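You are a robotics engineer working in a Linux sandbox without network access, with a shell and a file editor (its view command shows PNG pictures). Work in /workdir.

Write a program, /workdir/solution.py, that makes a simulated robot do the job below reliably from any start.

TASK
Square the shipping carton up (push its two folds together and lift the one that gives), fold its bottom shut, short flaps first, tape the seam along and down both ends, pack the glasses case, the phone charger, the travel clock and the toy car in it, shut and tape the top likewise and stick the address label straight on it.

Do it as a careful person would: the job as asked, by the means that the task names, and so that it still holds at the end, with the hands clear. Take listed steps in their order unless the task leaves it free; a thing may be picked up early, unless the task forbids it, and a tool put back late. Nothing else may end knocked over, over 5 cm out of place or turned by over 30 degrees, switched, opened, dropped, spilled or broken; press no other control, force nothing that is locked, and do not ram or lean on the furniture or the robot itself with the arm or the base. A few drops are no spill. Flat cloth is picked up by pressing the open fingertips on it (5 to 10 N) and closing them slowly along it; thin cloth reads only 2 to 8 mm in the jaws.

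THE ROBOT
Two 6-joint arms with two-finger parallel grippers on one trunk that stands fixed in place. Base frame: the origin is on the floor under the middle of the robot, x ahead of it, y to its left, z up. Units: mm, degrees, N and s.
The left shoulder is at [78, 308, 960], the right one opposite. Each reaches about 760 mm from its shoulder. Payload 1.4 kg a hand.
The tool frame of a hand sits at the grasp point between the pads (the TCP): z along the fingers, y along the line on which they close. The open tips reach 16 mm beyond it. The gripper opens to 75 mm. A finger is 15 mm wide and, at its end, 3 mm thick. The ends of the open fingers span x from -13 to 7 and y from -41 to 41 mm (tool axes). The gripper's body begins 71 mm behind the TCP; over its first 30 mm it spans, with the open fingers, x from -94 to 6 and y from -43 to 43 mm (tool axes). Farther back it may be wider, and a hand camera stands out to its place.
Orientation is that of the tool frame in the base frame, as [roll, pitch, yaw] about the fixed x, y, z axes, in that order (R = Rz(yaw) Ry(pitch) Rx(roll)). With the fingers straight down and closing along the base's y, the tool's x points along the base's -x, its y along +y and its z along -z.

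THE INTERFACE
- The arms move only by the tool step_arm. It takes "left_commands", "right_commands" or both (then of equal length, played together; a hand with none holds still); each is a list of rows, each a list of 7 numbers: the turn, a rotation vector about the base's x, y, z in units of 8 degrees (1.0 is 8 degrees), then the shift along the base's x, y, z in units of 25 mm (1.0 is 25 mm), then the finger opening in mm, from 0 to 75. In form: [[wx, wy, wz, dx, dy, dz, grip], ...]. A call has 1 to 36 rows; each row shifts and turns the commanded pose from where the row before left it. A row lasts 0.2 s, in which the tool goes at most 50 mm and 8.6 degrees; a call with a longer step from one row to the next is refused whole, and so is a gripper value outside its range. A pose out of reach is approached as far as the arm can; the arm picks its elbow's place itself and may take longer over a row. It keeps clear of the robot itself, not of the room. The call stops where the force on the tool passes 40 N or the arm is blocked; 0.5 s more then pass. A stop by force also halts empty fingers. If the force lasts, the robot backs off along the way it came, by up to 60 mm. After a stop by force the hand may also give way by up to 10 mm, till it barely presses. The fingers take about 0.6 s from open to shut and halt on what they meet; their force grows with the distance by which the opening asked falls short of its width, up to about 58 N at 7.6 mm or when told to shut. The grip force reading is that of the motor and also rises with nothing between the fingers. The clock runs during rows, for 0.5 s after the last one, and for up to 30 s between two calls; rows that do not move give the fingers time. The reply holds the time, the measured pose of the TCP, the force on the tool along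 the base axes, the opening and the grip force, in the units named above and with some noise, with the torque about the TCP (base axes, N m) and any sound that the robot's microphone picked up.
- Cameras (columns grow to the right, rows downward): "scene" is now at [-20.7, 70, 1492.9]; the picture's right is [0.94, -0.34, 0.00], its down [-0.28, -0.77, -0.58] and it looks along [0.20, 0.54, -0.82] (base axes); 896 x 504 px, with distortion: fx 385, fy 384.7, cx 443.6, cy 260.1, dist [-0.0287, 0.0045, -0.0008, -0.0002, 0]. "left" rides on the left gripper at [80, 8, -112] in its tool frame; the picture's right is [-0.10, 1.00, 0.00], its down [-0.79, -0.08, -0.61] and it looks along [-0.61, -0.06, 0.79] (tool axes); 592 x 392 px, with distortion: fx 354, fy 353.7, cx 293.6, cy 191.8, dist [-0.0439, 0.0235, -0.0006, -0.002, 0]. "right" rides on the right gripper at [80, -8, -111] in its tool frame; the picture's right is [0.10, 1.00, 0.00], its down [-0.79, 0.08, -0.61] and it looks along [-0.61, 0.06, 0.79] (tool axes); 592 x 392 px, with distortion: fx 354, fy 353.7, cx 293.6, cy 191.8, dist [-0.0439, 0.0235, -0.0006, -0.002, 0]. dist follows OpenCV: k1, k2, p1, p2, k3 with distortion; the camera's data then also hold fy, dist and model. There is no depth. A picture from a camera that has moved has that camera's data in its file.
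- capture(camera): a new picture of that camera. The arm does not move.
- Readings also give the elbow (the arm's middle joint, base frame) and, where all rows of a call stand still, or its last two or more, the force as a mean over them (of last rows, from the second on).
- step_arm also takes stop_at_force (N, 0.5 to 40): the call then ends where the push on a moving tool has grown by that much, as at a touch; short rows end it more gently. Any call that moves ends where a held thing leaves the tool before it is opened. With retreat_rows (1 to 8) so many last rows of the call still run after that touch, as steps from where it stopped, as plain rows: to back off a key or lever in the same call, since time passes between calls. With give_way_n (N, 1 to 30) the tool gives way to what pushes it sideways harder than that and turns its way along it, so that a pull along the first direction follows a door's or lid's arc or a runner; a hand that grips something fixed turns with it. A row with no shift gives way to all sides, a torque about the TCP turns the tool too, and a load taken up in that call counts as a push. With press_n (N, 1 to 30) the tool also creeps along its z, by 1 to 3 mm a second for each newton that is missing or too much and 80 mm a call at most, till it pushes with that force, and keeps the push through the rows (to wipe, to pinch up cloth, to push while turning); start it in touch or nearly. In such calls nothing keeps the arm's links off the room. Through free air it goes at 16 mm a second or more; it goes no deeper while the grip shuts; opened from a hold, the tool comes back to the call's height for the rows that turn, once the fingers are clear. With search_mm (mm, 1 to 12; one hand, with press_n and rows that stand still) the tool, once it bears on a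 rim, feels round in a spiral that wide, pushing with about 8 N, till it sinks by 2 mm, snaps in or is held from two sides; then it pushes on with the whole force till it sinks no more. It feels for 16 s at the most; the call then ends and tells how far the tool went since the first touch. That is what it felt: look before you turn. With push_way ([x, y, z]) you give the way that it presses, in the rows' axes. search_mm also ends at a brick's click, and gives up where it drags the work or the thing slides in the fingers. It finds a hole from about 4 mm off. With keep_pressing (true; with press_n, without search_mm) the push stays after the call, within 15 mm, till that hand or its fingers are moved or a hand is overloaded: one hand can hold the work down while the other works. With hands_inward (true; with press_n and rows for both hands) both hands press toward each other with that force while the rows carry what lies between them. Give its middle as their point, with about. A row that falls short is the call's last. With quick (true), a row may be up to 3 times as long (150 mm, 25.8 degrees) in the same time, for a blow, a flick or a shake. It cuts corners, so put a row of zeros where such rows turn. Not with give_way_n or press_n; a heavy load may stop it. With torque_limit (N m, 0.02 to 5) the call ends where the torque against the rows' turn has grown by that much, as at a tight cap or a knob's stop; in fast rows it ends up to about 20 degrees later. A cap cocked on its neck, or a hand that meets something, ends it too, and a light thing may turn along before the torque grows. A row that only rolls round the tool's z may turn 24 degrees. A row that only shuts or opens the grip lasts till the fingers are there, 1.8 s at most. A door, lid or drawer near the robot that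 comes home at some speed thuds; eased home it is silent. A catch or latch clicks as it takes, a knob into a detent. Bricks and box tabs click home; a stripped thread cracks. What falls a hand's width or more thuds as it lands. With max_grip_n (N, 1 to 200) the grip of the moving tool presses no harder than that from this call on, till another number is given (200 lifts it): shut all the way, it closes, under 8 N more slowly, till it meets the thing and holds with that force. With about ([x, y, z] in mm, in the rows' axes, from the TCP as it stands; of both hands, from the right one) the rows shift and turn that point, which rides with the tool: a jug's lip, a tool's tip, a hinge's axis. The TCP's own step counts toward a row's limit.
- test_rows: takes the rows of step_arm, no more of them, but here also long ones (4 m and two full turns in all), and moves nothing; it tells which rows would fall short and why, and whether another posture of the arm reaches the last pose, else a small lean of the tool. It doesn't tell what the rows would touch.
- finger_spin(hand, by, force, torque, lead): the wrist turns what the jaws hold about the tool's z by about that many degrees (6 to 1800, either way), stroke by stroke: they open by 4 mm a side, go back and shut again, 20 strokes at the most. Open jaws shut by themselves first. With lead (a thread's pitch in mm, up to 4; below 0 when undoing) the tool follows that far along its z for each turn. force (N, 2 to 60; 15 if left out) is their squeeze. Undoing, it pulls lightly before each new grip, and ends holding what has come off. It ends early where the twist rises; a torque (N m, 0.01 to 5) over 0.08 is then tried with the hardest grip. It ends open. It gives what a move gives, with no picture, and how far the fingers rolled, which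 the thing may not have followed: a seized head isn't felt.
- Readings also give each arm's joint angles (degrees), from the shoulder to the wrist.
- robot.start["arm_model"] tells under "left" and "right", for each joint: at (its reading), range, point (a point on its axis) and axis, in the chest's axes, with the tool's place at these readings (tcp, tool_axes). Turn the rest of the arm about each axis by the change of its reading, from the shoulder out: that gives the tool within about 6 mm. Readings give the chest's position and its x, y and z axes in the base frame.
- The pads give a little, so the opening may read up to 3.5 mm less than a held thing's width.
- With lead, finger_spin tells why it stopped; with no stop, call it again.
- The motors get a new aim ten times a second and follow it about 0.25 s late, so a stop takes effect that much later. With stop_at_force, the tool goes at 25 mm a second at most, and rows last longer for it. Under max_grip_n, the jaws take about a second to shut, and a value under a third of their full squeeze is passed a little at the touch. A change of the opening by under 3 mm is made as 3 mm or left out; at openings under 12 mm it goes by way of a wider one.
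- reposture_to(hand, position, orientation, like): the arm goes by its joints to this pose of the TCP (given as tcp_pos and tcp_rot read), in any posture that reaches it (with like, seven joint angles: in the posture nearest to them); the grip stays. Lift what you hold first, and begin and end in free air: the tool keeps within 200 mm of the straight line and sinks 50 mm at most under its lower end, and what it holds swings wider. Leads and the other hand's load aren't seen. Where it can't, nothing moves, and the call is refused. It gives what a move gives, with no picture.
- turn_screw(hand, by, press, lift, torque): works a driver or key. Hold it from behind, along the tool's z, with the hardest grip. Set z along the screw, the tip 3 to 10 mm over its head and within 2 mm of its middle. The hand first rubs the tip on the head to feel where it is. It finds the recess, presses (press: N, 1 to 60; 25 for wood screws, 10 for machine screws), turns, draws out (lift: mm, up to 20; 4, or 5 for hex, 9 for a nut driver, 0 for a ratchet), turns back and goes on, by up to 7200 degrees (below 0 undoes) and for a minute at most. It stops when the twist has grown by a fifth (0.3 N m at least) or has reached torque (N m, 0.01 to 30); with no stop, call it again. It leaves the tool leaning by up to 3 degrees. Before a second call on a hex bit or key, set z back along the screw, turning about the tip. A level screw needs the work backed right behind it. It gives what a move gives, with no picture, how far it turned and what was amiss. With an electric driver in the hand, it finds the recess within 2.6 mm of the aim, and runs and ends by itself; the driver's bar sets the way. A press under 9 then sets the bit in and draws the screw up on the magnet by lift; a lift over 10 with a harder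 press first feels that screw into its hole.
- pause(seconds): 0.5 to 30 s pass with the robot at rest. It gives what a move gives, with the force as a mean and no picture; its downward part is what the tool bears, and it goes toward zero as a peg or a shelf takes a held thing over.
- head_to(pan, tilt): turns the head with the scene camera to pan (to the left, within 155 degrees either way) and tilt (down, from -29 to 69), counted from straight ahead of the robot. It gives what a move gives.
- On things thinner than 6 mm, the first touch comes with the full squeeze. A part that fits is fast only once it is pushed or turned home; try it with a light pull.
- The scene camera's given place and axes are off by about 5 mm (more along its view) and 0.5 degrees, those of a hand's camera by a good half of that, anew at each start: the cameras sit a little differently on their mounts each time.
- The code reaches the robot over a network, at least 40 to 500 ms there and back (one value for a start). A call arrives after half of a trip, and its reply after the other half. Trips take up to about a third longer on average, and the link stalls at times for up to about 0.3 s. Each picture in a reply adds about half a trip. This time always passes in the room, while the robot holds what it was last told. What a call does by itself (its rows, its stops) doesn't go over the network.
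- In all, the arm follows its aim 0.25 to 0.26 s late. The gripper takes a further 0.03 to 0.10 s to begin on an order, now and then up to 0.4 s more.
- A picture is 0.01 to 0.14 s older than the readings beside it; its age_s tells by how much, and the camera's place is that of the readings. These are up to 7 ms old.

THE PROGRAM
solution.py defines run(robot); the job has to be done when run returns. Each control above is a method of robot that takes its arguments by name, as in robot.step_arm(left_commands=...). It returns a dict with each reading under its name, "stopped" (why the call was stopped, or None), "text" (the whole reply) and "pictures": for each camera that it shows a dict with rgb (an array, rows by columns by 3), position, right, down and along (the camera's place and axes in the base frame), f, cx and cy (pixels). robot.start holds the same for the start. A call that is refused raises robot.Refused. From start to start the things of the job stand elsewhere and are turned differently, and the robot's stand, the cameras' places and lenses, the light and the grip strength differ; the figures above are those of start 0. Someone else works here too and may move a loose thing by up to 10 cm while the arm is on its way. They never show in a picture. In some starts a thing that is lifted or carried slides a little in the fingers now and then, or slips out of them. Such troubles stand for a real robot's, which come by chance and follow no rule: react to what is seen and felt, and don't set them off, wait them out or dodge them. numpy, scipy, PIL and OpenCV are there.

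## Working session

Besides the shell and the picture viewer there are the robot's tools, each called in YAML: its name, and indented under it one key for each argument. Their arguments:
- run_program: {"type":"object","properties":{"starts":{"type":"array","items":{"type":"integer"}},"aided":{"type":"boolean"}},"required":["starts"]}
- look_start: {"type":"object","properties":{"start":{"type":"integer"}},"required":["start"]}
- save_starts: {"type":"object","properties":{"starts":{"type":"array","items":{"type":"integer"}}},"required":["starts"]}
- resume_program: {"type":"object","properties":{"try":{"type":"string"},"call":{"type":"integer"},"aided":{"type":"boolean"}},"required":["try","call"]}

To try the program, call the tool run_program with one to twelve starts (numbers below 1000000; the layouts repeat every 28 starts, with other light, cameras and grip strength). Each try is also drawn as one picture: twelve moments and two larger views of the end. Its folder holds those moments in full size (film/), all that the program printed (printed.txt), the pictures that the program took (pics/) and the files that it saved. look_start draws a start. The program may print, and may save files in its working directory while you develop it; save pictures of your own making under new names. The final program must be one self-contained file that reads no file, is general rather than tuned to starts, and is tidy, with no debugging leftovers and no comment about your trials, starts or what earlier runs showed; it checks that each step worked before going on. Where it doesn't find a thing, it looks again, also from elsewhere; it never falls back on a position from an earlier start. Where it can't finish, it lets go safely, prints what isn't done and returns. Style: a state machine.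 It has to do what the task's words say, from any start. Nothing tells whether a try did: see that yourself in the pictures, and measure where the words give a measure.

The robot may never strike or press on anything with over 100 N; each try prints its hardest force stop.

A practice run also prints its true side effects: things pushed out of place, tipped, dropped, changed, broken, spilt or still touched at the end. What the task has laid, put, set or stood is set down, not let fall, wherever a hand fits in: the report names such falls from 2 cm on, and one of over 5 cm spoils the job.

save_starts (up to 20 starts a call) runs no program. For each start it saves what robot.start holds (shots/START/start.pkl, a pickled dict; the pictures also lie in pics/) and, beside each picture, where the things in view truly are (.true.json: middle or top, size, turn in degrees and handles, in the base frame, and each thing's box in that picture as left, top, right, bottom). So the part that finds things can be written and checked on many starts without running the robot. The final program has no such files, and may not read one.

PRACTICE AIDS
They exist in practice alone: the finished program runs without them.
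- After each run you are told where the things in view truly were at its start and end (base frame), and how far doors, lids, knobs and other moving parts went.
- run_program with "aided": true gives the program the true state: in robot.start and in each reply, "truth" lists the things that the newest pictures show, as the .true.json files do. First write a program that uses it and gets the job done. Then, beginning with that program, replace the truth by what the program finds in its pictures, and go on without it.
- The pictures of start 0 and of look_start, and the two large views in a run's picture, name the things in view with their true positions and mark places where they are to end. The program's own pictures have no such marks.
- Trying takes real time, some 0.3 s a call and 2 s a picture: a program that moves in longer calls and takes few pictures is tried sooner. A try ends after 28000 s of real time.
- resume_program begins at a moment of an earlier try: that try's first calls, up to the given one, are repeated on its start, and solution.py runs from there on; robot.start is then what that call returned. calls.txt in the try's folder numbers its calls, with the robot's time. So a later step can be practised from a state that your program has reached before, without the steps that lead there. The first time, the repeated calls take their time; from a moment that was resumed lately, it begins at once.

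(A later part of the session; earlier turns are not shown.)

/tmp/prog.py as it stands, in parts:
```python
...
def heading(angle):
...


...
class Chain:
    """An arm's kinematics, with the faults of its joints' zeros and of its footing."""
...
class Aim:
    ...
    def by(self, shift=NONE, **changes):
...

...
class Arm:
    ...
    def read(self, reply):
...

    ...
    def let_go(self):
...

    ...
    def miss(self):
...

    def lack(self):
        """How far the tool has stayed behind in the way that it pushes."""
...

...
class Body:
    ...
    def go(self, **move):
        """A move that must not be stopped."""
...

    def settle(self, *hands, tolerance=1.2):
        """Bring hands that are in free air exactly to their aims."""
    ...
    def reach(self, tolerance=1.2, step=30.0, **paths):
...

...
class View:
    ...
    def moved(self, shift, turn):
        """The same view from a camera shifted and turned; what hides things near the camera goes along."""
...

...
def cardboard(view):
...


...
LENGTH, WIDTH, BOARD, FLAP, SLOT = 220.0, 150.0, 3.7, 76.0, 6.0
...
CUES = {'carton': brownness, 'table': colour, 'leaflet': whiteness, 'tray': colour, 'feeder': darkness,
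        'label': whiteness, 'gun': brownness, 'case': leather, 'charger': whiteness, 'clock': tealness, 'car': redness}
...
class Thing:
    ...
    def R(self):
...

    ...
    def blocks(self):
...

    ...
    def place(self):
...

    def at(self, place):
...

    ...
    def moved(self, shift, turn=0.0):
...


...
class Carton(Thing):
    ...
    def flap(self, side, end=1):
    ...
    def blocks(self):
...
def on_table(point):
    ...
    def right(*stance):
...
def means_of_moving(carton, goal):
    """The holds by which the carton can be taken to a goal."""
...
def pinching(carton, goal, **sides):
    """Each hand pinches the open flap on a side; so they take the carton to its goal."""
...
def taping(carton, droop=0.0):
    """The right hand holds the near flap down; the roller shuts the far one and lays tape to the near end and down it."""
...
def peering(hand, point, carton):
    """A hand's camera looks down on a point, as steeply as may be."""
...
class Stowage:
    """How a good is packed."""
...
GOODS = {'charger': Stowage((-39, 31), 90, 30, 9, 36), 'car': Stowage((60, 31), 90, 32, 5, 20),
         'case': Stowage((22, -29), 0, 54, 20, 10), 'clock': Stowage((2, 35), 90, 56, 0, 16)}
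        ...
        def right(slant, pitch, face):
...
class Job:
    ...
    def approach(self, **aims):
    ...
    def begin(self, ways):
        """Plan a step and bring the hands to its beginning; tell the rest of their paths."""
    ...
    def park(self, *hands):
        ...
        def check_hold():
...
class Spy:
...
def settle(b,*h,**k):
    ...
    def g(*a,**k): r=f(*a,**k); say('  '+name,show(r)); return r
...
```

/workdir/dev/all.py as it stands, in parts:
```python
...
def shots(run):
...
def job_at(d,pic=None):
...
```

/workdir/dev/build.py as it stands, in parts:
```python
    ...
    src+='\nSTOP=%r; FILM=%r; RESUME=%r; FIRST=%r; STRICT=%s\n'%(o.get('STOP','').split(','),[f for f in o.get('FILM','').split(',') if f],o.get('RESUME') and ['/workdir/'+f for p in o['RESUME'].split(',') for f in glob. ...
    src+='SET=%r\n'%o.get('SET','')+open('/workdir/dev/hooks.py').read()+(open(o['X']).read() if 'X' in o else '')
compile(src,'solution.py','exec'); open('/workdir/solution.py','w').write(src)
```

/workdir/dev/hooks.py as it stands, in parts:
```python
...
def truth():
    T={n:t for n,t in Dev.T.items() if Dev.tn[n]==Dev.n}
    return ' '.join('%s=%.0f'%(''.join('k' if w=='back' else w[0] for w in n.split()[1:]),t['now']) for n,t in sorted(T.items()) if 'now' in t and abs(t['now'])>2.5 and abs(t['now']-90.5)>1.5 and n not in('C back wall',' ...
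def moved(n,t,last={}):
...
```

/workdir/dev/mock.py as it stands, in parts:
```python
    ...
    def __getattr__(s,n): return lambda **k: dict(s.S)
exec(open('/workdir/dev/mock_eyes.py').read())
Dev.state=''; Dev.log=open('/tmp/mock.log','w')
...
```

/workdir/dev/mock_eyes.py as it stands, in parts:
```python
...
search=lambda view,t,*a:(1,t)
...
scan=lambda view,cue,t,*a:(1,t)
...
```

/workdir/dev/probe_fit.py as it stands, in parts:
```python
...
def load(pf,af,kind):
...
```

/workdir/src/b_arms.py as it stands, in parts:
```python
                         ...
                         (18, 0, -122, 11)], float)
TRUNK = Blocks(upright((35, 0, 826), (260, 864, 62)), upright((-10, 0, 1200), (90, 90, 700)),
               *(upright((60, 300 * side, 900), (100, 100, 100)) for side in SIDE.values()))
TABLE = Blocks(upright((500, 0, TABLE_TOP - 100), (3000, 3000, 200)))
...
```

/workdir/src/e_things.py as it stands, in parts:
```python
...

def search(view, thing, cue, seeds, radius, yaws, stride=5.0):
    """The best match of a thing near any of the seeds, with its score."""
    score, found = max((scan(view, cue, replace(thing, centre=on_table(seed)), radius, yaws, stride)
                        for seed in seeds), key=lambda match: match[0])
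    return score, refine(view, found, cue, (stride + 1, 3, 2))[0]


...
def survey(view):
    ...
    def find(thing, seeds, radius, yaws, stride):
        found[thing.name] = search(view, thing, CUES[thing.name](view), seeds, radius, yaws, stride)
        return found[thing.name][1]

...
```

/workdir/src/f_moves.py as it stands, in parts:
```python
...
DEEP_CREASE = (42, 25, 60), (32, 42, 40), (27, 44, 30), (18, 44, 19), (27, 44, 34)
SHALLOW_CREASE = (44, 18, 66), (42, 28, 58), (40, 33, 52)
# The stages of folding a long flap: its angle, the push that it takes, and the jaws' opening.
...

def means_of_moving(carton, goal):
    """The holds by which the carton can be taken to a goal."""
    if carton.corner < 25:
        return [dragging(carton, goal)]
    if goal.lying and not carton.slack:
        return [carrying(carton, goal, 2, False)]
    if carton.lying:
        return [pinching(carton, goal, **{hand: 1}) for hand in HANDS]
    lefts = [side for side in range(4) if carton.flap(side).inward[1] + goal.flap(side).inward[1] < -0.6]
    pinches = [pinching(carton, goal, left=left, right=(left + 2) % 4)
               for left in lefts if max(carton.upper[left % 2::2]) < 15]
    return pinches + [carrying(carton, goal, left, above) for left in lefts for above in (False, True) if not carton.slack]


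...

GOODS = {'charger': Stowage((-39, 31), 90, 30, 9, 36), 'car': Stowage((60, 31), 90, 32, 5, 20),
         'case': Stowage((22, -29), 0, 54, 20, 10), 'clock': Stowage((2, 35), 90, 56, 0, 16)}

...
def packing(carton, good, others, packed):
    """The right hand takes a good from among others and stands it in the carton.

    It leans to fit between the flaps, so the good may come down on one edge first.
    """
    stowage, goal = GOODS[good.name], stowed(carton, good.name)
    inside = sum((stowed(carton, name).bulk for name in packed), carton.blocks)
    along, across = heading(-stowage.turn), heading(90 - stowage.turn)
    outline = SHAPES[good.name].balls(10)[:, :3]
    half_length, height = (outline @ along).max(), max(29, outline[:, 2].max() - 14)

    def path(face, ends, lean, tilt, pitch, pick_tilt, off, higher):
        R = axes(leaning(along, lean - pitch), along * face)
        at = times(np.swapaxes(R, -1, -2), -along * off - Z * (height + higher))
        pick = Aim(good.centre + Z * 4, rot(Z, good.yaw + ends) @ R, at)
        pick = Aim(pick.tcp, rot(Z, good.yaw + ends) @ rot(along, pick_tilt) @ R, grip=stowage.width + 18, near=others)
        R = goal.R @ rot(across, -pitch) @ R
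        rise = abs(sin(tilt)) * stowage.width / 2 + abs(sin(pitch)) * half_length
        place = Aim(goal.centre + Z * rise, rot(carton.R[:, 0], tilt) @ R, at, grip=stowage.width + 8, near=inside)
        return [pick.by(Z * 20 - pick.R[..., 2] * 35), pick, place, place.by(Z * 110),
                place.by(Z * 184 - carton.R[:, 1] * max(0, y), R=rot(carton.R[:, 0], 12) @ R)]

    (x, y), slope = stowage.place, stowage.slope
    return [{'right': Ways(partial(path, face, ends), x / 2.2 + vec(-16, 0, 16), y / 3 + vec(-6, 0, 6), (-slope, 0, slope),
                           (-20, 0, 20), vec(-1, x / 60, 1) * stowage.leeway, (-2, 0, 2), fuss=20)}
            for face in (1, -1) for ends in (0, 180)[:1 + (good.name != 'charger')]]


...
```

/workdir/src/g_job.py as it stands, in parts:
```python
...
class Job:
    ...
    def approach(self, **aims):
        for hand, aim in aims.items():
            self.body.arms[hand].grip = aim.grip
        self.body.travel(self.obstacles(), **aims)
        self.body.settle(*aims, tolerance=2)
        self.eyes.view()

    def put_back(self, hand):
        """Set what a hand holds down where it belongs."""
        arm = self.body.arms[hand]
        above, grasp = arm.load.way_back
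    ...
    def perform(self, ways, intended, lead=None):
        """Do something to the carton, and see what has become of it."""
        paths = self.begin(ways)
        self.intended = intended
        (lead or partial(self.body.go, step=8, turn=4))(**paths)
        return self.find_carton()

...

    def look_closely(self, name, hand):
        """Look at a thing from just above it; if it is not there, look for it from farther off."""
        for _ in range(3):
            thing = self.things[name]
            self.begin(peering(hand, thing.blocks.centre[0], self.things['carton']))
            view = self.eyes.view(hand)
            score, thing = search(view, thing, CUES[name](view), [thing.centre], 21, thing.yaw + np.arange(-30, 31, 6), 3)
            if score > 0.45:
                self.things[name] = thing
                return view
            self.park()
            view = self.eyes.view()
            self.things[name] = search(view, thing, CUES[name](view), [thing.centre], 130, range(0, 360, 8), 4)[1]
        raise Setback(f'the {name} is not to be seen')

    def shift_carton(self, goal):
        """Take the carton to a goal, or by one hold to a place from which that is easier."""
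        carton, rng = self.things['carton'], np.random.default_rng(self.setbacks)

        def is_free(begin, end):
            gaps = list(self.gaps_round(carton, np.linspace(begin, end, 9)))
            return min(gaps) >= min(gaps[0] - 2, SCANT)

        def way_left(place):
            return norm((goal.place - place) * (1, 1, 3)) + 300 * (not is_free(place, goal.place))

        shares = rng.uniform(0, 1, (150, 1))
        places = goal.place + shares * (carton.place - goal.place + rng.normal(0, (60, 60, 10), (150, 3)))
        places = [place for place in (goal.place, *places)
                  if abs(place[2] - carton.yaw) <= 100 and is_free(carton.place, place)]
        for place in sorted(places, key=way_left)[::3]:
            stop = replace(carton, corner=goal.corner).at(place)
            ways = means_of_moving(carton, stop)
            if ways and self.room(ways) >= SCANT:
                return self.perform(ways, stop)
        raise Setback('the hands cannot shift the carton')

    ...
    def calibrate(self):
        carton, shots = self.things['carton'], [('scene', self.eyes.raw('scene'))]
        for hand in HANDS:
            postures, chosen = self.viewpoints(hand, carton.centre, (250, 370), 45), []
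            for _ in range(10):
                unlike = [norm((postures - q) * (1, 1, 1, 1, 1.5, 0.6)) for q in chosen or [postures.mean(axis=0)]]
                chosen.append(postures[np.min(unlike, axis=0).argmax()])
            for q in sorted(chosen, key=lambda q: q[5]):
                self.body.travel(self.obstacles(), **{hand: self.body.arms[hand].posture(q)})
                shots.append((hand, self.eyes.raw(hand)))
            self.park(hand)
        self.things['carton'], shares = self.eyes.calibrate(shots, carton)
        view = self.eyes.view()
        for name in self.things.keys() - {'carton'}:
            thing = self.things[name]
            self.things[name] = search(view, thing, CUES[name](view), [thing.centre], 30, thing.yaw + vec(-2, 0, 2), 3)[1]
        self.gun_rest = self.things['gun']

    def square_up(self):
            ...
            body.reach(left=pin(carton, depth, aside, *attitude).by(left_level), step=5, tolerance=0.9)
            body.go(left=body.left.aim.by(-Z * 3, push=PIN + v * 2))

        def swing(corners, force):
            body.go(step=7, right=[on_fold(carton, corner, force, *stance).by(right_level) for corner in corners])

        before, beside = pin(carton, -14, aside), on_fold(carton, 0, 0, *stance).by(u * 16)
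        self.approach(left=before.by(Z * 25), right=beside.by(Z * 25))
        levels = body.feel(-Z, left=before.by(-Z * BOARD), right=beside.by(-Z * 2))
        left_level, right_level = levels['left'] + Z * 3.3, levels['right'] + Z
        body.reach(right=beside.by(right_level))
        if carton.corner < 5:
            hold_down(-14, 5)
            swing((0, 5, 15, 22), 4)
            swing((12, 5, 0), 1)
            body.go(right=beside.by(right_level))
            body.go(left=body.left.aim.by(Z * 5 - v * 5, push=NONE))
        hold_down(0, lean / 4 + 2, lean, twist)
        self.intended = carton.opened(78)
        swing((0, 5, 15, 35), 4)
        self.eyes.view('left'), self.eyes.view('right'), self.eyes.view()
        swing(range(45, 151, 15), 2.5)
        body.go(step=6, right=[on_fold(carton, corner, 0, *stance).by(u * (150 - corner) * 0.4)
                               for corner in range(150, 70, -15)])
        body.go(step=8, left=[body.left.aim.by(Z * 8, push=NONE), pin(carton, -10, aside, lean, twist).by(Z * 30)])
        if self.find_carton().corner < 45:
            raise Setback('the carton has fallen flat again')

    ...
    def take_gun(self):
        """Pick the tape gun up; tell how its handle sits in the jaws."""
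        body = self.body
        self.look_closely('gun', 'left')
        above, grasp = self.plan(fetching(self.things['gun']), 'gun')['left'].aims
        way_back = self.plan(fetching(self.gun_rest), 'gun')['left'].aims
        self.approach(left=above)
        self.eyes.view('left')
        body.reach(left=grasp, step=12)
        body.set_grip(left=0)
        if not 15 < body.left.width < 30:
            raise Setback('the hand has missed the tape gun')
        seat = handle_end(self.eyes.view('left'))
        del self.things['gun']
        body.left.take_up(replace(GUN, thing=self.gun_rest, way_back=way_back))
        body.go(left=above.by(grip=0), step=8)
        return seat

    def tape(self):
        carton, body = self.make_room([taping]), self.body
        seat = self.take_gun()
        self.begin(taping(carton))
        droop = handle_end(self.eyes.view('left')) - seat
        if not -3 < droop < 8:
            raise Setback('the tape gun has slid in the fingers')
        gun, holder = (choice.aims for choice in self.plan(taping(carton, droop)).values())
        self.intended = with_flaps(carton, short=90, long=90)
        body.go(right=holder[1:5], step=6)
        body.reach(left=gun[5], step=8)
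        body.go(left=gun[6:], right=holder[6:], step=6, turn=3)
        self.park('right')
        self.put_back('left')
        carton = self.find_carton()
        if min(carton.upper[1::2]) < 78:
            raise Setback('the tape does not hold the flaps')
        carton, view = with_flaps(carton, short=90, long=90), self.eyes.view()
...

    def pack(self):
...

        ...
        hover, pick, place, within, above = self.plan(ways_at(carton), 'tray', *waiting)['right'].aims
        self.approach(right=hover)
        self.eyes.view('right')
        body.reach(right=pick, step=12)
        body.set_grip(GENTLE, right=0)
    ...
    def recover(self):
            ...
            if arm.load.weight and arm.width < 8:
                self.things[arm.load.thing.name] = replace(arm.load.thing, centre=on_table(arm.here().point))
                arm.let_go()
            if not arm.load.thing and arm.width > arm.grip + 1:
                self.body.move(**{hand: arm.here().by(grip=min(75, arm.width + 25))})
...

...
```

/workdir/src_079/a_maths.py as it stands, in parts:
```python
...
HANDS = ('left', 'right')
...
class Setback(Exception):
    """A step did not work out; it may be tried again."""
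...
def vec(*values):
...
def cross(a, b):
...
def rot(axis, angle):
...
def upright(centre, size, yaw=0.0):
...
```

```bash
cd /workdir && cat > /tmp/e.py <<'E'
import sys; sys.path.insert(0,'/workdir/dev'); from ed import *
put('things','''
def has_moved(view, thing):
    """Whether a thing shows clearly better somewhere else than at its place."""
    cue = cardboard(view) if thing.name == 'carton' else CUES[thing.name](view)
    here, elsewhere = (scan(view, cue, thing, radius, thing.yaw + vec(0, 180), 6)[0] for radius in (6, 108))
    return elsewhere > here + 0.13
''')
sub('arms',"upright((35, 0, 826), (260, 864, 62))","upright((35, 0, 826), (270, 874, 72))","(90, 90, 700)","(100, 100, 700)","(100, 100, 100)","(110, 110, 110)")
sub('moves',"Stowage((-39, 31), 90, 30, 9, 36), 'car': Stowage((60, 31), 90, 32, 5, 20)","Stowage((-45, 31), 90, 30, 9, 36), 'car': Stowage((64, 33), 90, 32, 5, 20)",
"Stowage((2, 35)","Stowage((1, 35)",
"def path(face, ends, lean, tilt, pitch, pick_tilt, off, higher):","def path(face, ends, lean, tilt, pitch, pick_tilt, off, higher, stretch):",
"R=rot(carton.R[:, 0], 12) @ R)]","R=rot(sideways, stretch) @ R)]",
"""    (x, y), slope = stowage.place, stowage.slope
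""","""    (x, y), slope, sideways = stowage.place, stowage.slope, cross(carton.centre - Chain('right').foot, Z)
""",
"stowage.leeway, (-2, 0, 2), fuss=20)","stowage.leeway, (-2, 0, 2), (0, 15, 35), fuss=20)")
put('moves','''
def towing(carton, goal):
    """One hand draws the standing carton along by an open flap."""
    return [pinching(carton, goal, **{hand: side}) for hand in HANDS for side in range(4)
            if not carton.lying and max(carton.upper) < 15]
''',after='means_of_moving')
sub('job',"""        for place in sorted(places, key=way_left)[::3]:
            stop = replace(carton, corner=goal.corner).at(place)
            ways = means_of_moving(carton, stop)
""","""        for means, place in itertools.product((means_of_moving, towing), sorted(places, key=way_left)[::3]):
            stop = (carton if means is towing else goal).at(place)
            ways = means(carton, stop)
""",
"""        self.body.settle(*aims, tolerance=2)
        self.eyes.view()
""","""        self.body.settle(*aims, tolerance=2)

    def make_sure_of(self, name, camera='scene'):
        if has_moved(self.eyes.view(camera), self.things[name]):
            raise Setback(f'the {name} has been moved')
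""",
"""        paths = self.begin(ways)
        self.intended""","""        paths = self.begin(ways)
        self.make_sure_of('carton')
        self.intended""",
"""        levels = body.feel""","""        self.make_sure_of('carton')
        levels = body.feel""",
"""        self.eyes.view('left'), self.eyes.view('right'), self.eyes.view()
""","",
"""        self.approach(left=above)
        self.eyes.view('left')
""","""        self.approach(left=above)
        self.make_sure_of('gun')
""",
"""        self.begin(taping(carton))
""","""        self.begin(taping(carton))
        self.make_sure_of('carton')
""",
"""        self.approach(right=hover)
        self.eyes.view('right')
""","""        self.approach(right=hover)
        self.make_sure_of(name, 'right')
""",
"""        self.eyes.view('right')
        body.go(right=[within.by(grip=0), place.by(grip=0)], step=10, rest=2)
        check_hold()
        if body.right.miss()[2] > 15:
            raise Setback('the hand does not get down into the carton')
""","""        self.make_sure_of('carton')
        body.go(right=within.by(grip=0), step=10)
        for shift in (0, 8, -8):
            down = place.by(carton.R[:, 0] * shift, grip=0)
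            body.reach(right=down.by(Z * 42), step=10, tolerance=3)
            body.go(right=down.by(push=Z * -1.5), step=6, rest=2)
            check_hold()
            if body.right.lack() < 11:
                break
        else:
            raise Setback('the hand does not get down into the carton')
""",
"""                self.things[arm.load.thing.name] = replace(arm.load.thing, centre=on_table(arm.here().point))
                arm.let_go()
""","""                self.note_fall(arm.load.thing.moved((arm.here().tcp - arm.load.way_back[1].tcp) * (1, 1, 0)))
                arm.let_go()
""")
put('job','''
    def look_closely(self, name, hand):
        """Look at a thing from just above it; if it is not there, look round it, and then from farther off."""
        for _ in range(4):
            thing = self.things[name]
            self.begin(peering(hand, thing.blocks.centre[0], self.things['carton']))
            view = self.eyes.view(hand)
            score, self.things[name] = search(view, thing, [thing.centre], 21, thing.yaw + np.arange(-30, 31, 6), 3)
            if score > 0.45 and not has_moved(view, self.things[name]):
                return view
            score, self.things[name] = search(view, thing, [thing.centre], 110, range(0, 360, 10), 5)
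            if score < 0.5:
                self.park()
                self.things[name] = search(self.eyes.view(), thing, [thing.centre], 130, range(0, 360, 8), 4)[1]
        raise Setback(f'the {name} is not to be seen')
''')
put('job','''
    def note_fall(self, thing):
        carton = self.things['carton']
        if thing.name in GOODS and (abs((thing.centre - carton.centre) @ carton.R) < (LENGTH / 2, WIDTH / 2, 1)).all():
            print(f'The {thing.name} has slipped into the carton.')
            self.packed.append(thing.name)
        else:
            self.things[thing.name] = thing
''',after='smooth_label')
sub('things','''def search(view, thing, cue, seeds, radius, yaws, stride=5.0):
    """The best match of a thing near any of the seeds, with its score."""
''','''def search(view, thing, seeds, radius, yaws, stride=5.0):
    """The best match of a thing near any of the seeds, with its score."""
    cue = CUES[thing.name](view)
''',"search(view, thing, CUES[thing.name](view), seeds, radius, yaws, stride)","search(view, thing, seeds, radius, yaws, stride)")
sub('job',"search(view, thing, CUES[name](view), [thing.centre], 30","search(view, thing, [thing.centre], 30")
open('/workdir/dev/mock_eyes.py','a').write("has_moved=lambda *a:False\n")
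E
python3 /tmp/e.py && grep -n "^def \|^class \|^    def " src/a_maths.py | cut -c1-110 | tr '\n' ';' && RESUME='079_start30/s0479*,079_start38/s0481*' STRICT=2 python3 dev/build.py && ls runs | grep "^07[23]"
```

```text
26:class Setback(Exception):;32:def vec(*values):;36:def norm(v):;40:def unit(v):;44:def dot(a, b):;48:def cross(a, b):;52:def sin(angle):;56:def cos(angle):;60:def atan2(y, x):;64:def wrap(angle, period=360.0):;68:def heading(angle):;72:def bearing(v):;76:def from_rotvec(w):;80:def rotvec(R):;84:def rot(axis, angle):;88:def axes(z, x):;95:def times(R, v):;99:def leaning(toward, lean):;104:def wrench_of(force, lever):;108:class Blocks:;111:    def __init__(self, *blocks):;116:    def __add__(self, other):;122:    def placed(self, origin, R):;127:    def local(self, points):;131:    def world(self, index, points):;134:    def gaps(self, balls):;142:    def depths(self, origin, rays):;150:    def edge_points(self, spacing):;162:    def balls(self, spacing=30.0):;168:def upright(centre, size, yaw=0.0):;172:def rounded(centre, size, less):;177:def carried(balls, p, R):;183:def gaps_between(a, b):;072_start27
073_start27
```

resume_program:
  try: "079_start30"
  call: 479
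  aided: true

```text
start 30: the program ran to its end; ended at 1185 s after 49 calls; force stops 0; side effects: none; picture: runs/087_start30/film.png
truly, at the start (base frame, mm): shipping carton middle [483.0, 196.0, 742.0], turned -57.0 degrees; glasses case middle [618.0, -252.0, 762.0], turned -74.0 degrees; shipping carton inside top [445.0, 172.0, 818.0], turned -57.0 degrees; phone charger middle [511.0, -200.0, 758.0], turned -80.0 degrees; travel clock middle [526.0, -274.0, 772.0], turned -71.0 degrees; toy car middle [546.0, -349.0, 763.0], turned -73.0 degrees; address label middle [767.0, -205.0, 815.0], turned -73.0 degrees; shipping carton left bottom flap middle [393.0, 179.0, 748.0], turned to 0.0 degrees (shut 90.0, open 0.0); shipping carton front bottom flap middle [408.0, 148.0, 742.0], turned to 0.0 degrees (shut 90.0, open 0.0); shipping carton left wall middle [464.0, 225.0, 748.0], turned to 2.0 degrees (shut 90.0, open 0.0); shipping carton back bottom flap middle [489.0, 21.0, 751.0], turned to 0.0 degrees (shut 90.0, open 0.0); shipping carton right bottom flap middle [511.0, -6.0, 744.0], turned to -0.0 degrees (shut 90.0, open 0.0); shipping carton back wall middle [564.0, 69.0, 751.0], turned to 178.0 degrees (shut 90.0, open 0.0); shipping carton left top flap middle [536.0, 271.0, 748.0], turned to 0.0 degrees (shut 90.0, open 0.0); shipping carton front top flap middle [558.0, 243.0, 742.0], turned to 0.0 degrees (shut 90.0, open 0.0); shipping carton back top flap middle [639.0, 117.0, 751.0], turned to 0.0 degrees (shut 90.0, open 0.0)
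truly, at the end (base frame, mm): shipping carton middle [417.0, 132.0, 792.0], turned 147.0 degrees; glasses case middle [459.0, 166.0, 765.0], turned -35.0 degrees; phone charger middle [434.0, 255.0, 761.0], turned 55.0 degrees; travel clock middle [479.0, 231.0, 772.0], turned -127.0 degrees; toy car middle [522.0, 189.0, 766.0], turned -127.0 degrees; address label middle [767.0, -205.0, 815.0], turned -73.0 degrees
truly, parts that move: shipping carton left bottom flap turns from 90 (shut) to 0 (open) degrees: 0 at the start, 0 to 155.3 on the way, 89.8 at the end; shipping carton front bottom flap turns from 90 (shut) to 0 (open) degrees: 0 at the start, -0.1 to 90.3 on the way, 90 at the end; shipping carton left wall turns from 90 (shut) to 0 (open) degrees: 2 at the start, 2 to 135 on the way, 88.4 at the end; shipping carton back bottom flap turns from 90 (shut) to 0 (open) degrees: 0 at the start, -0.7 to 90.3 on the way, 90.1 at the end; shipping carton right bottom flap turns from 90 (shut) to 0 (open) degrees: -0 at the start, -0 to 151.7 on the way, 89.8 at the end; shipping carton back wall turns from 90 (shut) to 0 (open) degrees: 178 at the start, 45 to 178 on the way, 91.6 at the end; shipping carton left top flap turns from 90 (shut) to 0 (open) degrees: 0 at the start, 0 to 0.8 on the way, 0.8 at the end; shipping carton front top flap turns from 90 (shut) to 0 (open) degrees: 0 at the start, -4.3 to 14.3 on the way, 1.1 at the end
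49 square_up the hands have no room
```

```bash
cd /workdir && dev/L 30 130 | head -120
```

```text
== look_round 0 t 0 cpu 1.1
== calibrate 5 t 1110.0 cpu 7.5
== square_up 49 t 1181.9 cpu 11.9
SETBACK the hands have no room ['square_up', 'g', 'plan']
```

```bash
cd /workdir && cat dev/build.py; grep -n "^STOP\|^RESUME" solution.py | cut -c1-300
```

```text
# build.py final | build.py [STOP=a,b] [FILM=a,b] [RESUME=runs/x/sNNNN_state.pkl] [FIRST=state] [STRICT=0] [X=dev/extra.py]
import sys,glob
src='\n\n'.join(open(f).read() for f in sorted(glob.glob('/workdir/src/*.py')))
src=src.replace('\n\n\n    # ---','\n\n    # ---')
if sys.argv[1:]!=['final']:
    o=dict(a.split('=',1) for a in sys.argv[1:])
    src+='\nSTOP=%r; FILM=%r; RESUME=%r; FIRST=%r; STRICT=%s\n'%(o.get('STOP','').split(','),[f for f in o.get('FILM','').split(',') if f],o.get('RESUME') and ['/workdir/'+f for p in o['RESUME'].split(',') for f in glob.glob('runs/'+p)],o.get('FIRST'),o.get('STRICT','1'))
    src+='SET=%r\n'%o.get('SET','')+open('/workdir/dev/hooks.py').read()+(open(o['X']).read() if 'X' in o else '')
compile(src,'solution.py','exec'); open('/workdir/solution.py','w').write(src)
2110:STOP=['']; FILM=[]; RESUME=None; FIRST=None; STRICT=1
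```

```bash
cd /workdir && python3 dev/build.py RESUME='079_start30/s0479*,079_start38/s0481*' STRICT=2 && grep -n "^STOP" solution.py | cut -c1-300
```

```text
2110:STOP=['']; FILM=[]; RESUME=['/workdir/runs/079_start30/s0479_fold_short_flaps.pkl', '/workdir/runs/079_start38/s0481_fold_short_flaps.pkl']; FIRST=None; STRICT=2
```

resume_program:
  try: "079_start30"
  call: 479
  aided: true

```text
start 30: the program ran to its end; ended at 1106 s after 0 calls; force stops 0; side effects: none; picture: runs/088_start30/film.png
truly, at the start (base frame, mm): shipping carton middle [483.0, 196.0, 742.0], turned -57.0 degrees; glasses case middle [618.0, -252.0, 762.0], turned -74.0 degrees; shipping carton inside top [445.0, 172.0, 818.0], turned -57.0 degrees; phone charger middle [511.0, -200.0, 758.0], turned -80.0 degrees; travel clock middle [526.0, -274.0, 772.0], turned -71.0 degrees; toy car middle [546.0, -349.0, 763.0], turned -73.0 degrees; address label middle [767.0, -205.0, 815.0], turned -73.0 degrees; shipping carton left bottom flap middle [393.0, 179.0, 748.0], turned to 0.0 degrees (shut 90.0, open 0.0); shipping carton front bottom flap middle [408.0, 148.0, 742.0], turned to 0.0 degrees (shut 90.0, open 0.0); shipping carton left wall middle [464.0, 225.0, 748.0], turned to 2.0 degrees (shut 90.0, open 0.0); shipping carton back bottom flap middle [489.0, 21.0, 751.0], turned to 0.0 degrees (shut 90.0, open 0.0); shipping carton right bottom flap middle [511.0, -6.0, 744.0], turned to -0.0 degrees (shut 90.0, open 0.0); shipping carton back wall middle [564.0, 69.0, 751.0], turned to 178.0 degrees (shut 90.0, open 0.0); shipping carton left top flap middle [536.0, 271.0, 748.0], turned to 0.0 degrees (shut 90.0, open 0.0); shipping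 carton front top flap middle [558.0, 243.0, 742.0], turned to 0.0 degrees (shut 90.0, open 0.0); shipping carton back top flap middle [639.0, 117.0, 751.0], turned to 0.0 degrees (shut 90.0, open 0.0)
truly, at the end (base frame, mm): shipping carton middle [416.0, -71.0, 792.0], turned 162.0 degrees; glasses case middle [450.0, -29.0, 765.0], turned -19.0 degrees; shipping carton inside top [440.0, 2.0, 748.0], turned 162.0 degrees; phone charger middle [399.0, 48.0, 761.0], turned 70.0 degrees; travel clock middle [450.0, 40.0, 772.0], turned -111.0 degrees; toy car middle [503.0, 12.0, 766.0], turned -111.0 degrees; address label middle [767.0, -205.0, 815.0], turned -73.0 degrees
truly, parts that move: shipping carton left bottom flap turns from 90 (shut) to 0 (open) degrees: 0 at the start, 0 to 0 on the way, 0 at the end; shipping carton front bottom flap turns from 90 (shut) to 0 (open) degrees: 0 at the start, 0 to 0 on the way, 0 at the end; shipping carton left wall turns from 90 (shut) to 0 (open) degrees: 2 at the start, 2 to 2 on the way, 2 at the end; shipping carton back bottom flap turns from 90 (shut) to 0 (open) degrees: 0 at the start, 0 to 0 on the way, 0 at the end; shipping carton right bottom flap turns from 90 (shut) to 0 (open) degrees: -0 at the start, -0 to -0 on the way, -0 at the end; shipping carton back wall turns from 90 (shut) to 0 (open) degrees: 178 at the start, 178 to 178 on the way, 178 at the end; shipping carton left top flap turns from 90 (shut) to 0 (open) degrees: 0 at the start, 0 to 0 on the way, 0 at the end; shipping carton front top flap turns from 90 (shut) to 0 (open) degrees: 0 at the start, 0 to 0 on the way, 0 at the end
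479 fold_short_flaps operands could not be broadcast together with shap
```

```bash
cd /workdir; dev/L 30 130 | grep -v "^  plan\|^[0-9]* \(take\|set_\|put_\)" | head -150
```

```text
resumed 479 fold_short_flaps 0.3
== fold_short_flaps 479 t 0 cpu 0.5
          ~~~~^^^^^^^^^^^^^^^^^^^^^^^^^^^^^^^^^^^^^^^^^^^^^^^^^^^^
  File "solution.py", line 713, in plan
    chosen[hand] = choose(body.arms[hand], ways[hand], numbers, obstacles, other)
                   ~~~~~~^^^^^^^^^^^^^^^^^^^^^^^^^^^^^^^^^^^^^^^^^^^^^^^^^^^^^^^^
  File "solution.py", line 693, in choose
    gaps.append(gaps_between(balls, other) - 8)
                ~~~~~~~~~~~~^^^^^^^^^^^^^^
  File "solution.py", line 186, in gaps_between
    square = dot(p, p)[..., :, None] + dot(q, q)[..., None, :] - 2 * p @ np.swapaxes(q, -1, -2)
             ~~~~~~~~~~~~~~~~~~~~~~~~^~~~~~~~~~~~~~~~~~~~~~~~~
ValueError: operands could not be broadcast together with shapes (50,14,45,1) (16,1,45) 
```

```bash
cd /workdir && python3 - <<'E'
import sys; sys.path.insert(0,'/workdir/dev'); from ed import *
sub('moves',"SHALLOW_CREASE = (44, 18, 66), (42, 28, 58), (40, 33, 52)","SHALLOW_CREASE = (44, 18, 66), (42, 28, 58), (40, 33, 52), (38, 35, 48), (42, 28, 56)")
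E
python3 dev/build.py && python3 dev/mock.py 2 2>&1 | cut -c1-900 && python3 dev/build.py RESUME='079_start30/s0479*,079_start38/s0481*' STRICT=2
```

```text
  NOWAY [ 66.  71.  46.  63. 164.  -1.] 16@0 [ -5. -30.  80.  50.  90.   0.] 87@38 [29. 50. 50. 64. 86. 65.] [ 66.  71.  46.  63. 164.  -1.]
2 |su 17 |to 25 |fsf >(440 77 -54) 25 18 |flf 14 |t 25 25 25 18 18 |t >(476 32 -39) 8 >(476 32 -39) 25 25 25 25 25 25 |to >(496 57 -62) 25 25 |to 25 |p 25 >(427 -37 -81) 25 19 |p 25 >(449 -14 -19) 25 24 |p 25 16 |p 25 24 |fsf >(445 7 -43) 25 18 |flf 11 |t 25 25 25 25 25 |t >(532 2 -52) 25 >(532 2 -52) 25 25 25 25 25 25 |sl 24 20 |sl 22 sim 1010 cpu 305
```

resume_program:
  try: "079_start30"
  call: 479
  aided: true

```text
start 30: the program ran to its end; ended at 1364 s after 110 calls; force stops 0; side effects: lp gun is still touched; picture: runs/089_start30/film.png
truly, at the start (base frame, mm): shipping carton middle [483.0, 196.0, 742.0], turned -57.0 degrees; glasses case middle [618.0, -252.0, 762.0], turned -74.0 degrees; shipping carton inside top [445.0, 172.0, 818.0], turned -57.0 degrees; phone charger middle [511.0, -200.0, 758.0], turned -80.0 degrees; travel clock middle [526.0, -274.0, 772.0], turned -71.0 degrees; toy car middle [546.0, -349.0, 763.0], turned -73.0 degrees; address label middle [767.0, -205.0, 815.0], turned -73.0 degrees; shipping carton left bottom flap middle [393.0, 179.0, 748.0], turned to 0.0 degrees (shut 90.0, open 0.0); shipping carton front bottom flap middle [408.0, 148.0, 742.0], turned to 0.0 degrees (shut 90.0, open 0.0); shipping carton left wall middle [464.0, 225.0, 748.0], turned to 2.0 degrees (shut 90.0, open 0.0); shipping carton back bottom flap middle [489.0, 21.0, 751.0], turned to 0.0 degrees (shut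 90.0, open 0.0); shipping carton right bottom flap middle [511.0, -6.0, 744.0], turned to -0.0 degrees (shut 90.0, open 0.0); shipping carton back wall middle [564.0, 69.0, 751.0], turned to 178.0 degrees (shut 90.0, open 0.0); shipping carton left top flap middle [536.0, 271.0, 748.0], turned to 0.0 degrees (shut 90.0, open 0.0); shipping carton front top flap middle [558.0, 243.0, 742.0], turned to 0.0 degrees (shut 90.0, open 0.0); shipping carton back top flap middle [639.0, 117.0, 751.0], turned to 0.0 degrees (shut 90.0, open 0.0)
truly, at the end (base frame, mm): shipping carton middle [406.0, -55.0, 792.0], turned 137.0 degrees; travel clock middle [483.0, 33.0, 772.0], turned -136.0 degrees; address label middle [767.0, -205.0, 815.0], turned -73.0 degrees; shipping carton front top flap middle [425.0, -35.0, 870.0], turned to 45.7 degrees (shut 90.0, open 0.0); red tape gun middle [428.0, 41.0, 1064.0], turned -43.0 degrees; shipping carton left top flap middle [510.0, -47.0, 841.0], turned to 87.9 degrees (shut 90.0, open 0.0); shipping carton left wall middle [539.0, -72.0, 792.0], turned to 88.4 degrees (shut 90.0, open 0.0); shipping carton back top flap middle [486.0, 39.0, 866.0], turned to 53.0 degrees (shut 90.0, open 0.0); shipping carton right top flap middle [403.0, 54.0, 840.0], turned to 88.3 degrees (shut 90.0, open 0.0); shipping carton back wall middle [507.0, 61.0, 792.0], turned to 91.6 degrees (shut 90.0, open 0.0); shipping carton right wall middle [374.0, 79.0, 792.0], turned to 88.4 degrees (shut 90.0, open 0.0); lost property tray middle [573.0, -264.0, 747.0], turned -76.0 degrees; label feeder middle [792.0, -198.0, 777.0], turned -73.0 degrees
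truly, parts that move: shipping carton left bottom flap turns from 90 (shut) to 0 (open) degrees: 0 at the start, 0 to 89.9 on the way, 89.7 at the end; shipping carton front bottom flap turns from 90 (shut) to 0 (open) degrees: 0 at the start, 0 to 90.1 on the way, 90.1 at the end; shipping carton left wall turns from 90 (shut) to 0 (open) degrees: 2 at the start, 2 to 88.4 on the way, 88.4 at the end; shipping carton back bottom flap turns from 90 (shut) to 0 (open) degrees: 0 at the start, 0 to 90.2 on the way, 90 at the end; shipping carton right bottom flap turns from 90 (shut) to 0 (open) degrees: -0 at the start, -0 to 89.9 on the way, 89.8 at the end; shipping carton back wall turns from 90 (shut) to 0 (open) degrees: 178 at the start, 91.6 to 178 on the way, 91.6 at the end; shipping carton left top flap turns from 90 (shut) to 0 (open) degrees: 0 at the start, 0 to 133.6 on the way, 87.9 at the end; shipping carton front top flap turns from 90 (shut) to 0 (open) degrees: 0 at the start, -1.2 to 90.3 on the way, 45.7 at the end
561 tape the carton has been moved
589 tape the carton has been moved
```

```bash
cd /workdir; dev/L 30 130 | grep -v "^[0-9]* \(take\|set_\|put_\)" | head -150
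```

```text
resumed 479 fold_short_flaps 0.3
== fold_short_flaps 479 t 0 cpu 0.4
  plan l 25/24 [ 21 -22   0   0   0] r 25/25 [6 3 0 0 0]
487 perf l 0,-2,-1 p0 w40 r -2,0,5 p0 w40 rw=88 C=405,-53,792/137/90
  seen 489 (459 7 -43.2) S c90 [0 0 0 0] -> (455 4 -42.4) S c90 [0 0 0 0] 0.84 err [102. 114.   1.] -179.4 
  seen 489 (436 2 -18.2) S c90 [0 0 0 0] -> (455 4 -42.4) S c90 [0 0 0 0] 0.84 err [102. 114.   1.] -179.4 
  plan l 18/17 [ 11 -21   0] r 20/18 [ 14 -34   0]
495 insi l 3,-5,1 p2 w75 r -2,1,-4 p2 w75 ltf=5 rtf=6 rw=88 C=405,-53,792/137/90
496 insi l 2,-4,2 p4 w75 r 2,-3,-2 p4 w75 ltf=14 rtf=19 rw=88 C=405,-53,792/137/90
497 insi l 2,-3,2 p3 w75 r -1,0,-4 p5 w75 ltf=36 rtf=32 rw=88 C=405,-53,792/137/90
498 insi l 2,-3,3 p3 w75 r 0,-2,-3 p5 w75 ltf=49 rtf=46 rw=88 C=405,-53,792/137/90
499 insi l 3,-3,2 p3 w75 r 0,-3,-4 p4 w75 ltf=65 rtf=61 rw=88 C=405,-53,792/137/90
500 insi l 3,-3,2 p3 w75 r 1,-4,-1 p4 w75 ltf=77 rtf=74 rw=88 C=405,-53,792/137/90
501 insi l 3,-4,1 p3 w75 r 1,-4,-4 p4 w75 ltf=96 rtf=88 rw=88 C=405,-53,792/137/90
502 insi l 4,-4,3 p3 w60 r -1,0,3 p2 w66 ltf=112 rtf=118 rw=88 C=405,-53,792/137/90
503 insi l 3,-4,3 p3 w40 r -3,2,1 p3 w58 ltf=121 rtf=139 rw=88 C=405,-53,792/137/90
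504 insi l 0,-1,-1 p4 w30 r -2,1,-1 p3 w52 ltf=128 rtf=151 rw=88 C=406,-54,792/137/90
505 insi l -1,0,-5 p3 w19 r 0,0,-1 p3 w46 ltf=134 rtf=164 rw=88 C=406,-55,792/137/90
506 insi l 3,-3,-1 p3 w34 r -3,0,-4 p3 w57 ltf=125 rtf=149 rw=88 C=406,-55,792/137/90
507 insi l 6,-6,3 p0 w64 r -6,5,2 p0 w64 ltf=117 rtf=118 rw=88 C=406,-55,792/137/90
508 insi l -1,-2,-1 p0 w74 r -2,2,-2 p0 w73 ltf=74 rtf=88 rw=88 C=406,-55,792/137/90
509 insi l 0,-3,0 p0 w74 r 0,0,0 p0 w73 ltf=74 rtf=88 rw=88 C=406,-55,792/137/90
  seen 511 (455 4 -42.4) S c90 [89  0 89  0] -> (455 2 -41.9) S c90 [75  0 82  0] 0.92 err [101. 115.   1.] -178.9 
  seen 511 (455 4 -42.4) S c90 [0 0 0 0] -> (456 2 -41.8) S c90 [0 0 0 0] 0.68 err [101. 114.   1.] -178.8 
== fold_long_flaps 511 t 1198.6 cpu 60.2
  plan l 12/8 [28 35  0] r 12/11 [18  5  0]
516 insi l 1,0,-2 p0 w48 r 2,1,4 p0 w36 ltf=84 rtf=88 rw=88 C=406,-55,792/137/90
517 insi l -1,-2,-2 p2 w48 r 2,1,5 p2 w35 ktf=3 ftf=6 ltf=85 rtf=88 rw=88 C=406,-55,792/137/90
518 insi l 0,0,-2 p5 w48 r 3,2,5 p5 w36 ktf=12 ftf=7 ltf=85 rtf=88 rw=88 C=406,-55,792/137/90
519 insi l 1,2,-2 p7 w48 r 3,2,5 p6 w36 ktf=20 ftf=7 ltf=85 rtf=88 rw=88 C=406,-55,792/137/90
520 insi l -3,-1,-6 p7 w48 r 3,2,5 p5 w36 ktf=41 ftf=7 ltf=85 rtf=88 rw=88 C=406,-55,792/137/90
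521 insi l 0,2,-3 p6 w45 r 3,2,5 p3 w36 ktf=49 ftf=7 ltf=86 rtf=88 rw=88 C=406,-55,792/137/90
522 insi l 0,2,-5 p7 w38 r 3,1,5 p2 w36 ktf=67 ftf=7 ltf=88 rtf=89 rw=88 C=406,-55,792/137/90
523 insi l 0,2,-6 p6 w28 r 3,0,5 p1 w36 ktf=85 ftf=6 rw=88 C=406,-55,792/137/90
524 insi l 2,4,4 p7 w22 r 3,0,4 p0 w36 ftf=6 rw=88 C=406,-55,792/137/90
525 insi l 2,-2,3 p0 w25 r 4,2,3 p0 w36 ktf=58 ltf=87 rtf=88 rw=88 C=406,-55,792/137/90
526 insi l 2,-2,-1 p0 w25 r 2,-1,-2 p0 w36 ktf=46 ltf=85 rtf=88 rw=88 C=406,-55,792/137/90
527 insi l 0,-3,2 p0 w47 r 1,1,-1 p0 w48 ktf=46 ltf=85 rtf=88 rw=88 C=406,-55,792/137/90
528 insi l -4,-3,3 p0 w47 r 1,1,-1 p0 w48 rw=88 C=406,-55,792/137/90
529 insi l 0,3,1 p2 w47 r 8,3,3 p2 w48 ftf=4 rw=88 C=406,-55,792/137/90
530 insi l -2,2,2 p6 w47 r 6,1,3 p4 w48 ftf=12 rw=88 C=406,-55,792/137/90
531 insi l -3,1,2 p7 w47 r 5,0,3 p6 w48 ftf=21 rw=88 C=406,-55,792/137/90
532 insi l -2,1,2 p6 w47 r 5,-1,3 p6 w48 ftf=32 rw=88 C=406,-55,792/137/90
533 insi l -2,1,2 p5 w47 r 6,1,2 p6 w45 ftf=45 rw=88 C=406,-55,792/137/90
534 insi l 0,2,2 p4 w47 r 7,1,1 p6 w38 ftf=60 rw=88 C=406,-55,792/137/90
535 insi l 0,2,2 p2 w47 r 9,2,-2 p6 w28 ftf=77 rw=88 C=406,-55,792/137/90
536 insi l 1,3,1 p0 w47 r 9,2,-1 p7 w24 rw=88 C=406,-55,792/137/90
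537 insi l 2,-2,6 p0 w47 r 2,0,0 p0 w27 ktf=59 ftf=55 ltf=88 rtf=88 rw=88 C=406,-55,792/137/90
538 insi l 1,-1,-3 p0 w47 r 2,-1,0 p0 w27 ktf=53 ftf=46 ltf=88 rtf=88 rw=88 C=406,-55,792/137/90
  seen 540 (455 2 -41.9) S c90 [75 46 82 46] -> (456 3 -42.8) S c90 [88 52 81 46] 0.92 err [102. 114.   1.] -179.8 
  seen 540 (455 2 -41.9) S c90 [75  0 82  0] -> (426 -30 -42.6) S c90 [20  0 56  0] 0.30 err [72. 82.  1.] -179.6 
== tape 540 t 1273.9 cpu 102.4
  plan l 25/25 [  3   1 130 227]
  found 543 gun 0.74 [-3.3  4.3] 1
  plan l 25/25 [ 0 60]
  plan l 25/25 [ 0 60]
  handle 6.8
  plan l 25/25 [48] r 25/24 [ 72  16 109 152]
SETBACK the carton has been moved ['tape', 'make_sure_of']
== recover 561 t 1307.8 cpu 104.6
562 back l 0,1,-1 p0 w22 ftf=46 rtf=88 rw=88 C=406,-55,792/137/90 G[-4. -6. -2.]
563 back r -1,-1,-3 p0 w0 ftf=46 rtf=88 rw=88 C=406,-55,792/137/90 G[-4. -6. -2.]
  seen 570 (456 3 -42.8) S c90 [88 52 81 46] -> (456 3 -42.8) S c90 [88 52 82 46] 0.92 err [102. 114.   1.] -179.8 
== tape 570 t 1331.6 cpu 106.1
  plan l 25/25 [  3   1 130 227]
  found 573 gun 0.80 [-1.6 -4.3] -0
  plan l 25/25 [ 0 60]
  plan l 25/25 [ 0 60]
  handle 6.7
  plan l 25/25 [48] r 25/24 [ 72  16 109 152]
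SETBACK the carton has been moved ['tape', 'make_sure_of']
```

```bash
cd /workdir; cat > /tmp/a.py <<'E'
exec(open('/workdir/dev/all.py').read())
rng=np.random.default_rng(0); R={}
def d(v,t):
    cue=cardboard(v) if t.name=='carton' else CUES[t.name](v)
    return [scan(v,cue,t,r,t.yaw+vec(0,180),6)[0] for r in (6,108)]
for run in ['089_start30','079_start29','079_start35','079_start38','079_start39','079_start36']:
    for e in shots('runs/'+run):
        if e[1]=='scene' and e[6]=='tape' and ('make_sure_of' in e[5] or 'approach' in e[5] and (e[5][-5:-3]==['tape','begin'] or e[5][-4]=='take_gun')):
            j=job_at(e[3],e[2]); v=j.eyes.view(); n='gun' if 'take_gun' in e[5] else 'carton'; g=j.things[n]
            R.setdefault(n,[]).append([d(v,g.moved(heading(rng.uniform(0,360))*k)) for k in (0,25,60)])
for n,r in R.items():
    print(n); r=(np.array(r)*100).round().astype(int)
    for k in range(3): print('  ',*['%d/%d'%tuple(x) for x in r[:,k]])
E
python3 /tmp/a.py | cut -c1-200
```

```text
gun
   59/59 57/57
   16/57 16/56
   17/60 18/56
carton
   23/40 24/41
   17/38 16/39
   14/32 2/27
```

```bash
cd /workdir && python3 - <<'E'
import sys; sys.path.insert(0,'/workdir/dev'); from ed import *
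sub('things',"return elsewhere > here + 0.13","return elsewhere > max(here + 0.13, 0.47)")
sub('job',"""        self.begin(taping(carton))
        self.make_sure_of('carton')
""","""        self.make_sure_of('carton')
        self.begin(taping(carton))
""")
E
python3 dev/build.py RESUME='089_start30/s0540*' STRICT=2; grep -c . runs/089_start30/calls.txt; tail -2 runs/089_start30/calls.txt | cut -c1-100
```

```text
589
588 1363.6 s step_arm
589 1363.7 s capture
```

resume_program:
  try: "089_start30"
  call: 540
  aided: true

```text
start 30: the program ran to its end; ended at 1638 s after 141 calls; force stops 0; side effects: none; picture: runs/090_start30/film.png
truly, at the start (base frame, mm): shipping carton middle [483.0, 196.0, 742.0], turned -57.0 degrees; glasses case middle [618.0, -252.0, 762.0], turned -74.0 degrees; shipping carton inside top [445.0, 172.0, 818.0], turned -57.0 degrees; phone charger middle [511.0, -200.0, 758.0], turned -80.0 degrees; travel clock middle [526.0, -274.0, 772.0], turned -71.0 degrees; toy car middle [546.0, -349.0, 763.0], turned -73.0 degrees; address label middle [767.0, -205.0, 815.0], turned -73.0 degrees; shipping carton left bottom flap middle [393.0, 179.0, 748.0], turned to 0.0 degrees (shut 90.0, open 0.0); shipping carton front bottom flap middle [408.0, 148.0, 742.0], turned to 0.0 degrees (shut 90.0, open 0.0); shipping carton left wall middle [464.0, 225.0, 748.0], turned to 2.0 degrees (shut 90.0, open 0.0); shipping carton back bottom flap middle [489.0, 21.0, 751.0], turned to 0.0 degrees (shut 90.0, open 0.0); shipping carton right bottom flap middle [511.0, -6.0, 744.0], turned to -0.0 degrees (shut 90.0, open 0.0); shipping carton back wall middle [564.0, 69.0, 751.0], turned to 178.0 degrees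 (shut 90.0, open 0.0); shipping carton left top flap middle [536.0, 271.0, 748.0], turned to 0.0 degrees (shut 90.0, open 0.0); shipping carton front top flap middle [558.0, 243.0, 742.0], turned to 0.0 degrees (shut 90.0, open 0.0); shipping carton back top flap middle [639.0, 117.0, 751.0], turned to 0.0 degrees (shut 90.0, open 0.0)
truly, at the end (base frame, mm): shipping carton middle [583.0, 108.0, 792.0], turned -46.0 degrees; address label middle [480.0, 72.0, 845.0], turned -136.0 degrees
truly, parts that move: shipping carton left bottom flap turns from 90 (shut) to 0 (open) degrees: 0 at the start, 0 to 89.9 on the way, 89.7 at the end; shipping carton front bottom flap turns from 90 (shut) to 0 (open) degrees: 0 at the start, 0 to 90.1 on the way, 90 at the end; shipping carton left wall turns from 90 (shut) to 0 (open) degrees: 2 at the start, 2 to 88.5 on the way, 88.4 at the end; shipping carton back bottom flap turns from 90 (shut) to 0 (open) degrees: 0 at the start, 0 to 90.2 on the way, 90 at the end; shipping carton right bottom flap turns from 90 (shut) to 0 (open) degrees: -0 at the start, -0 to 89.9 on the way, 89.8 at the end; shipping carton back wall turns from 90 (shut) to 0 (open) degrees: 178 at the start, 91.5 to 178 on the way, 91.6 at the end; shipping carton left top flap turns from 90 (shut) to 0 (open) degrees: 0 at the start, 0 to 133.6 on the way, 90 at the end; shipping carton front top flap turns from 90 (shut) to 0 (open) degrees: 0 at the start, -1.2 to 90.3 on the way, 90.2 at the end
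```

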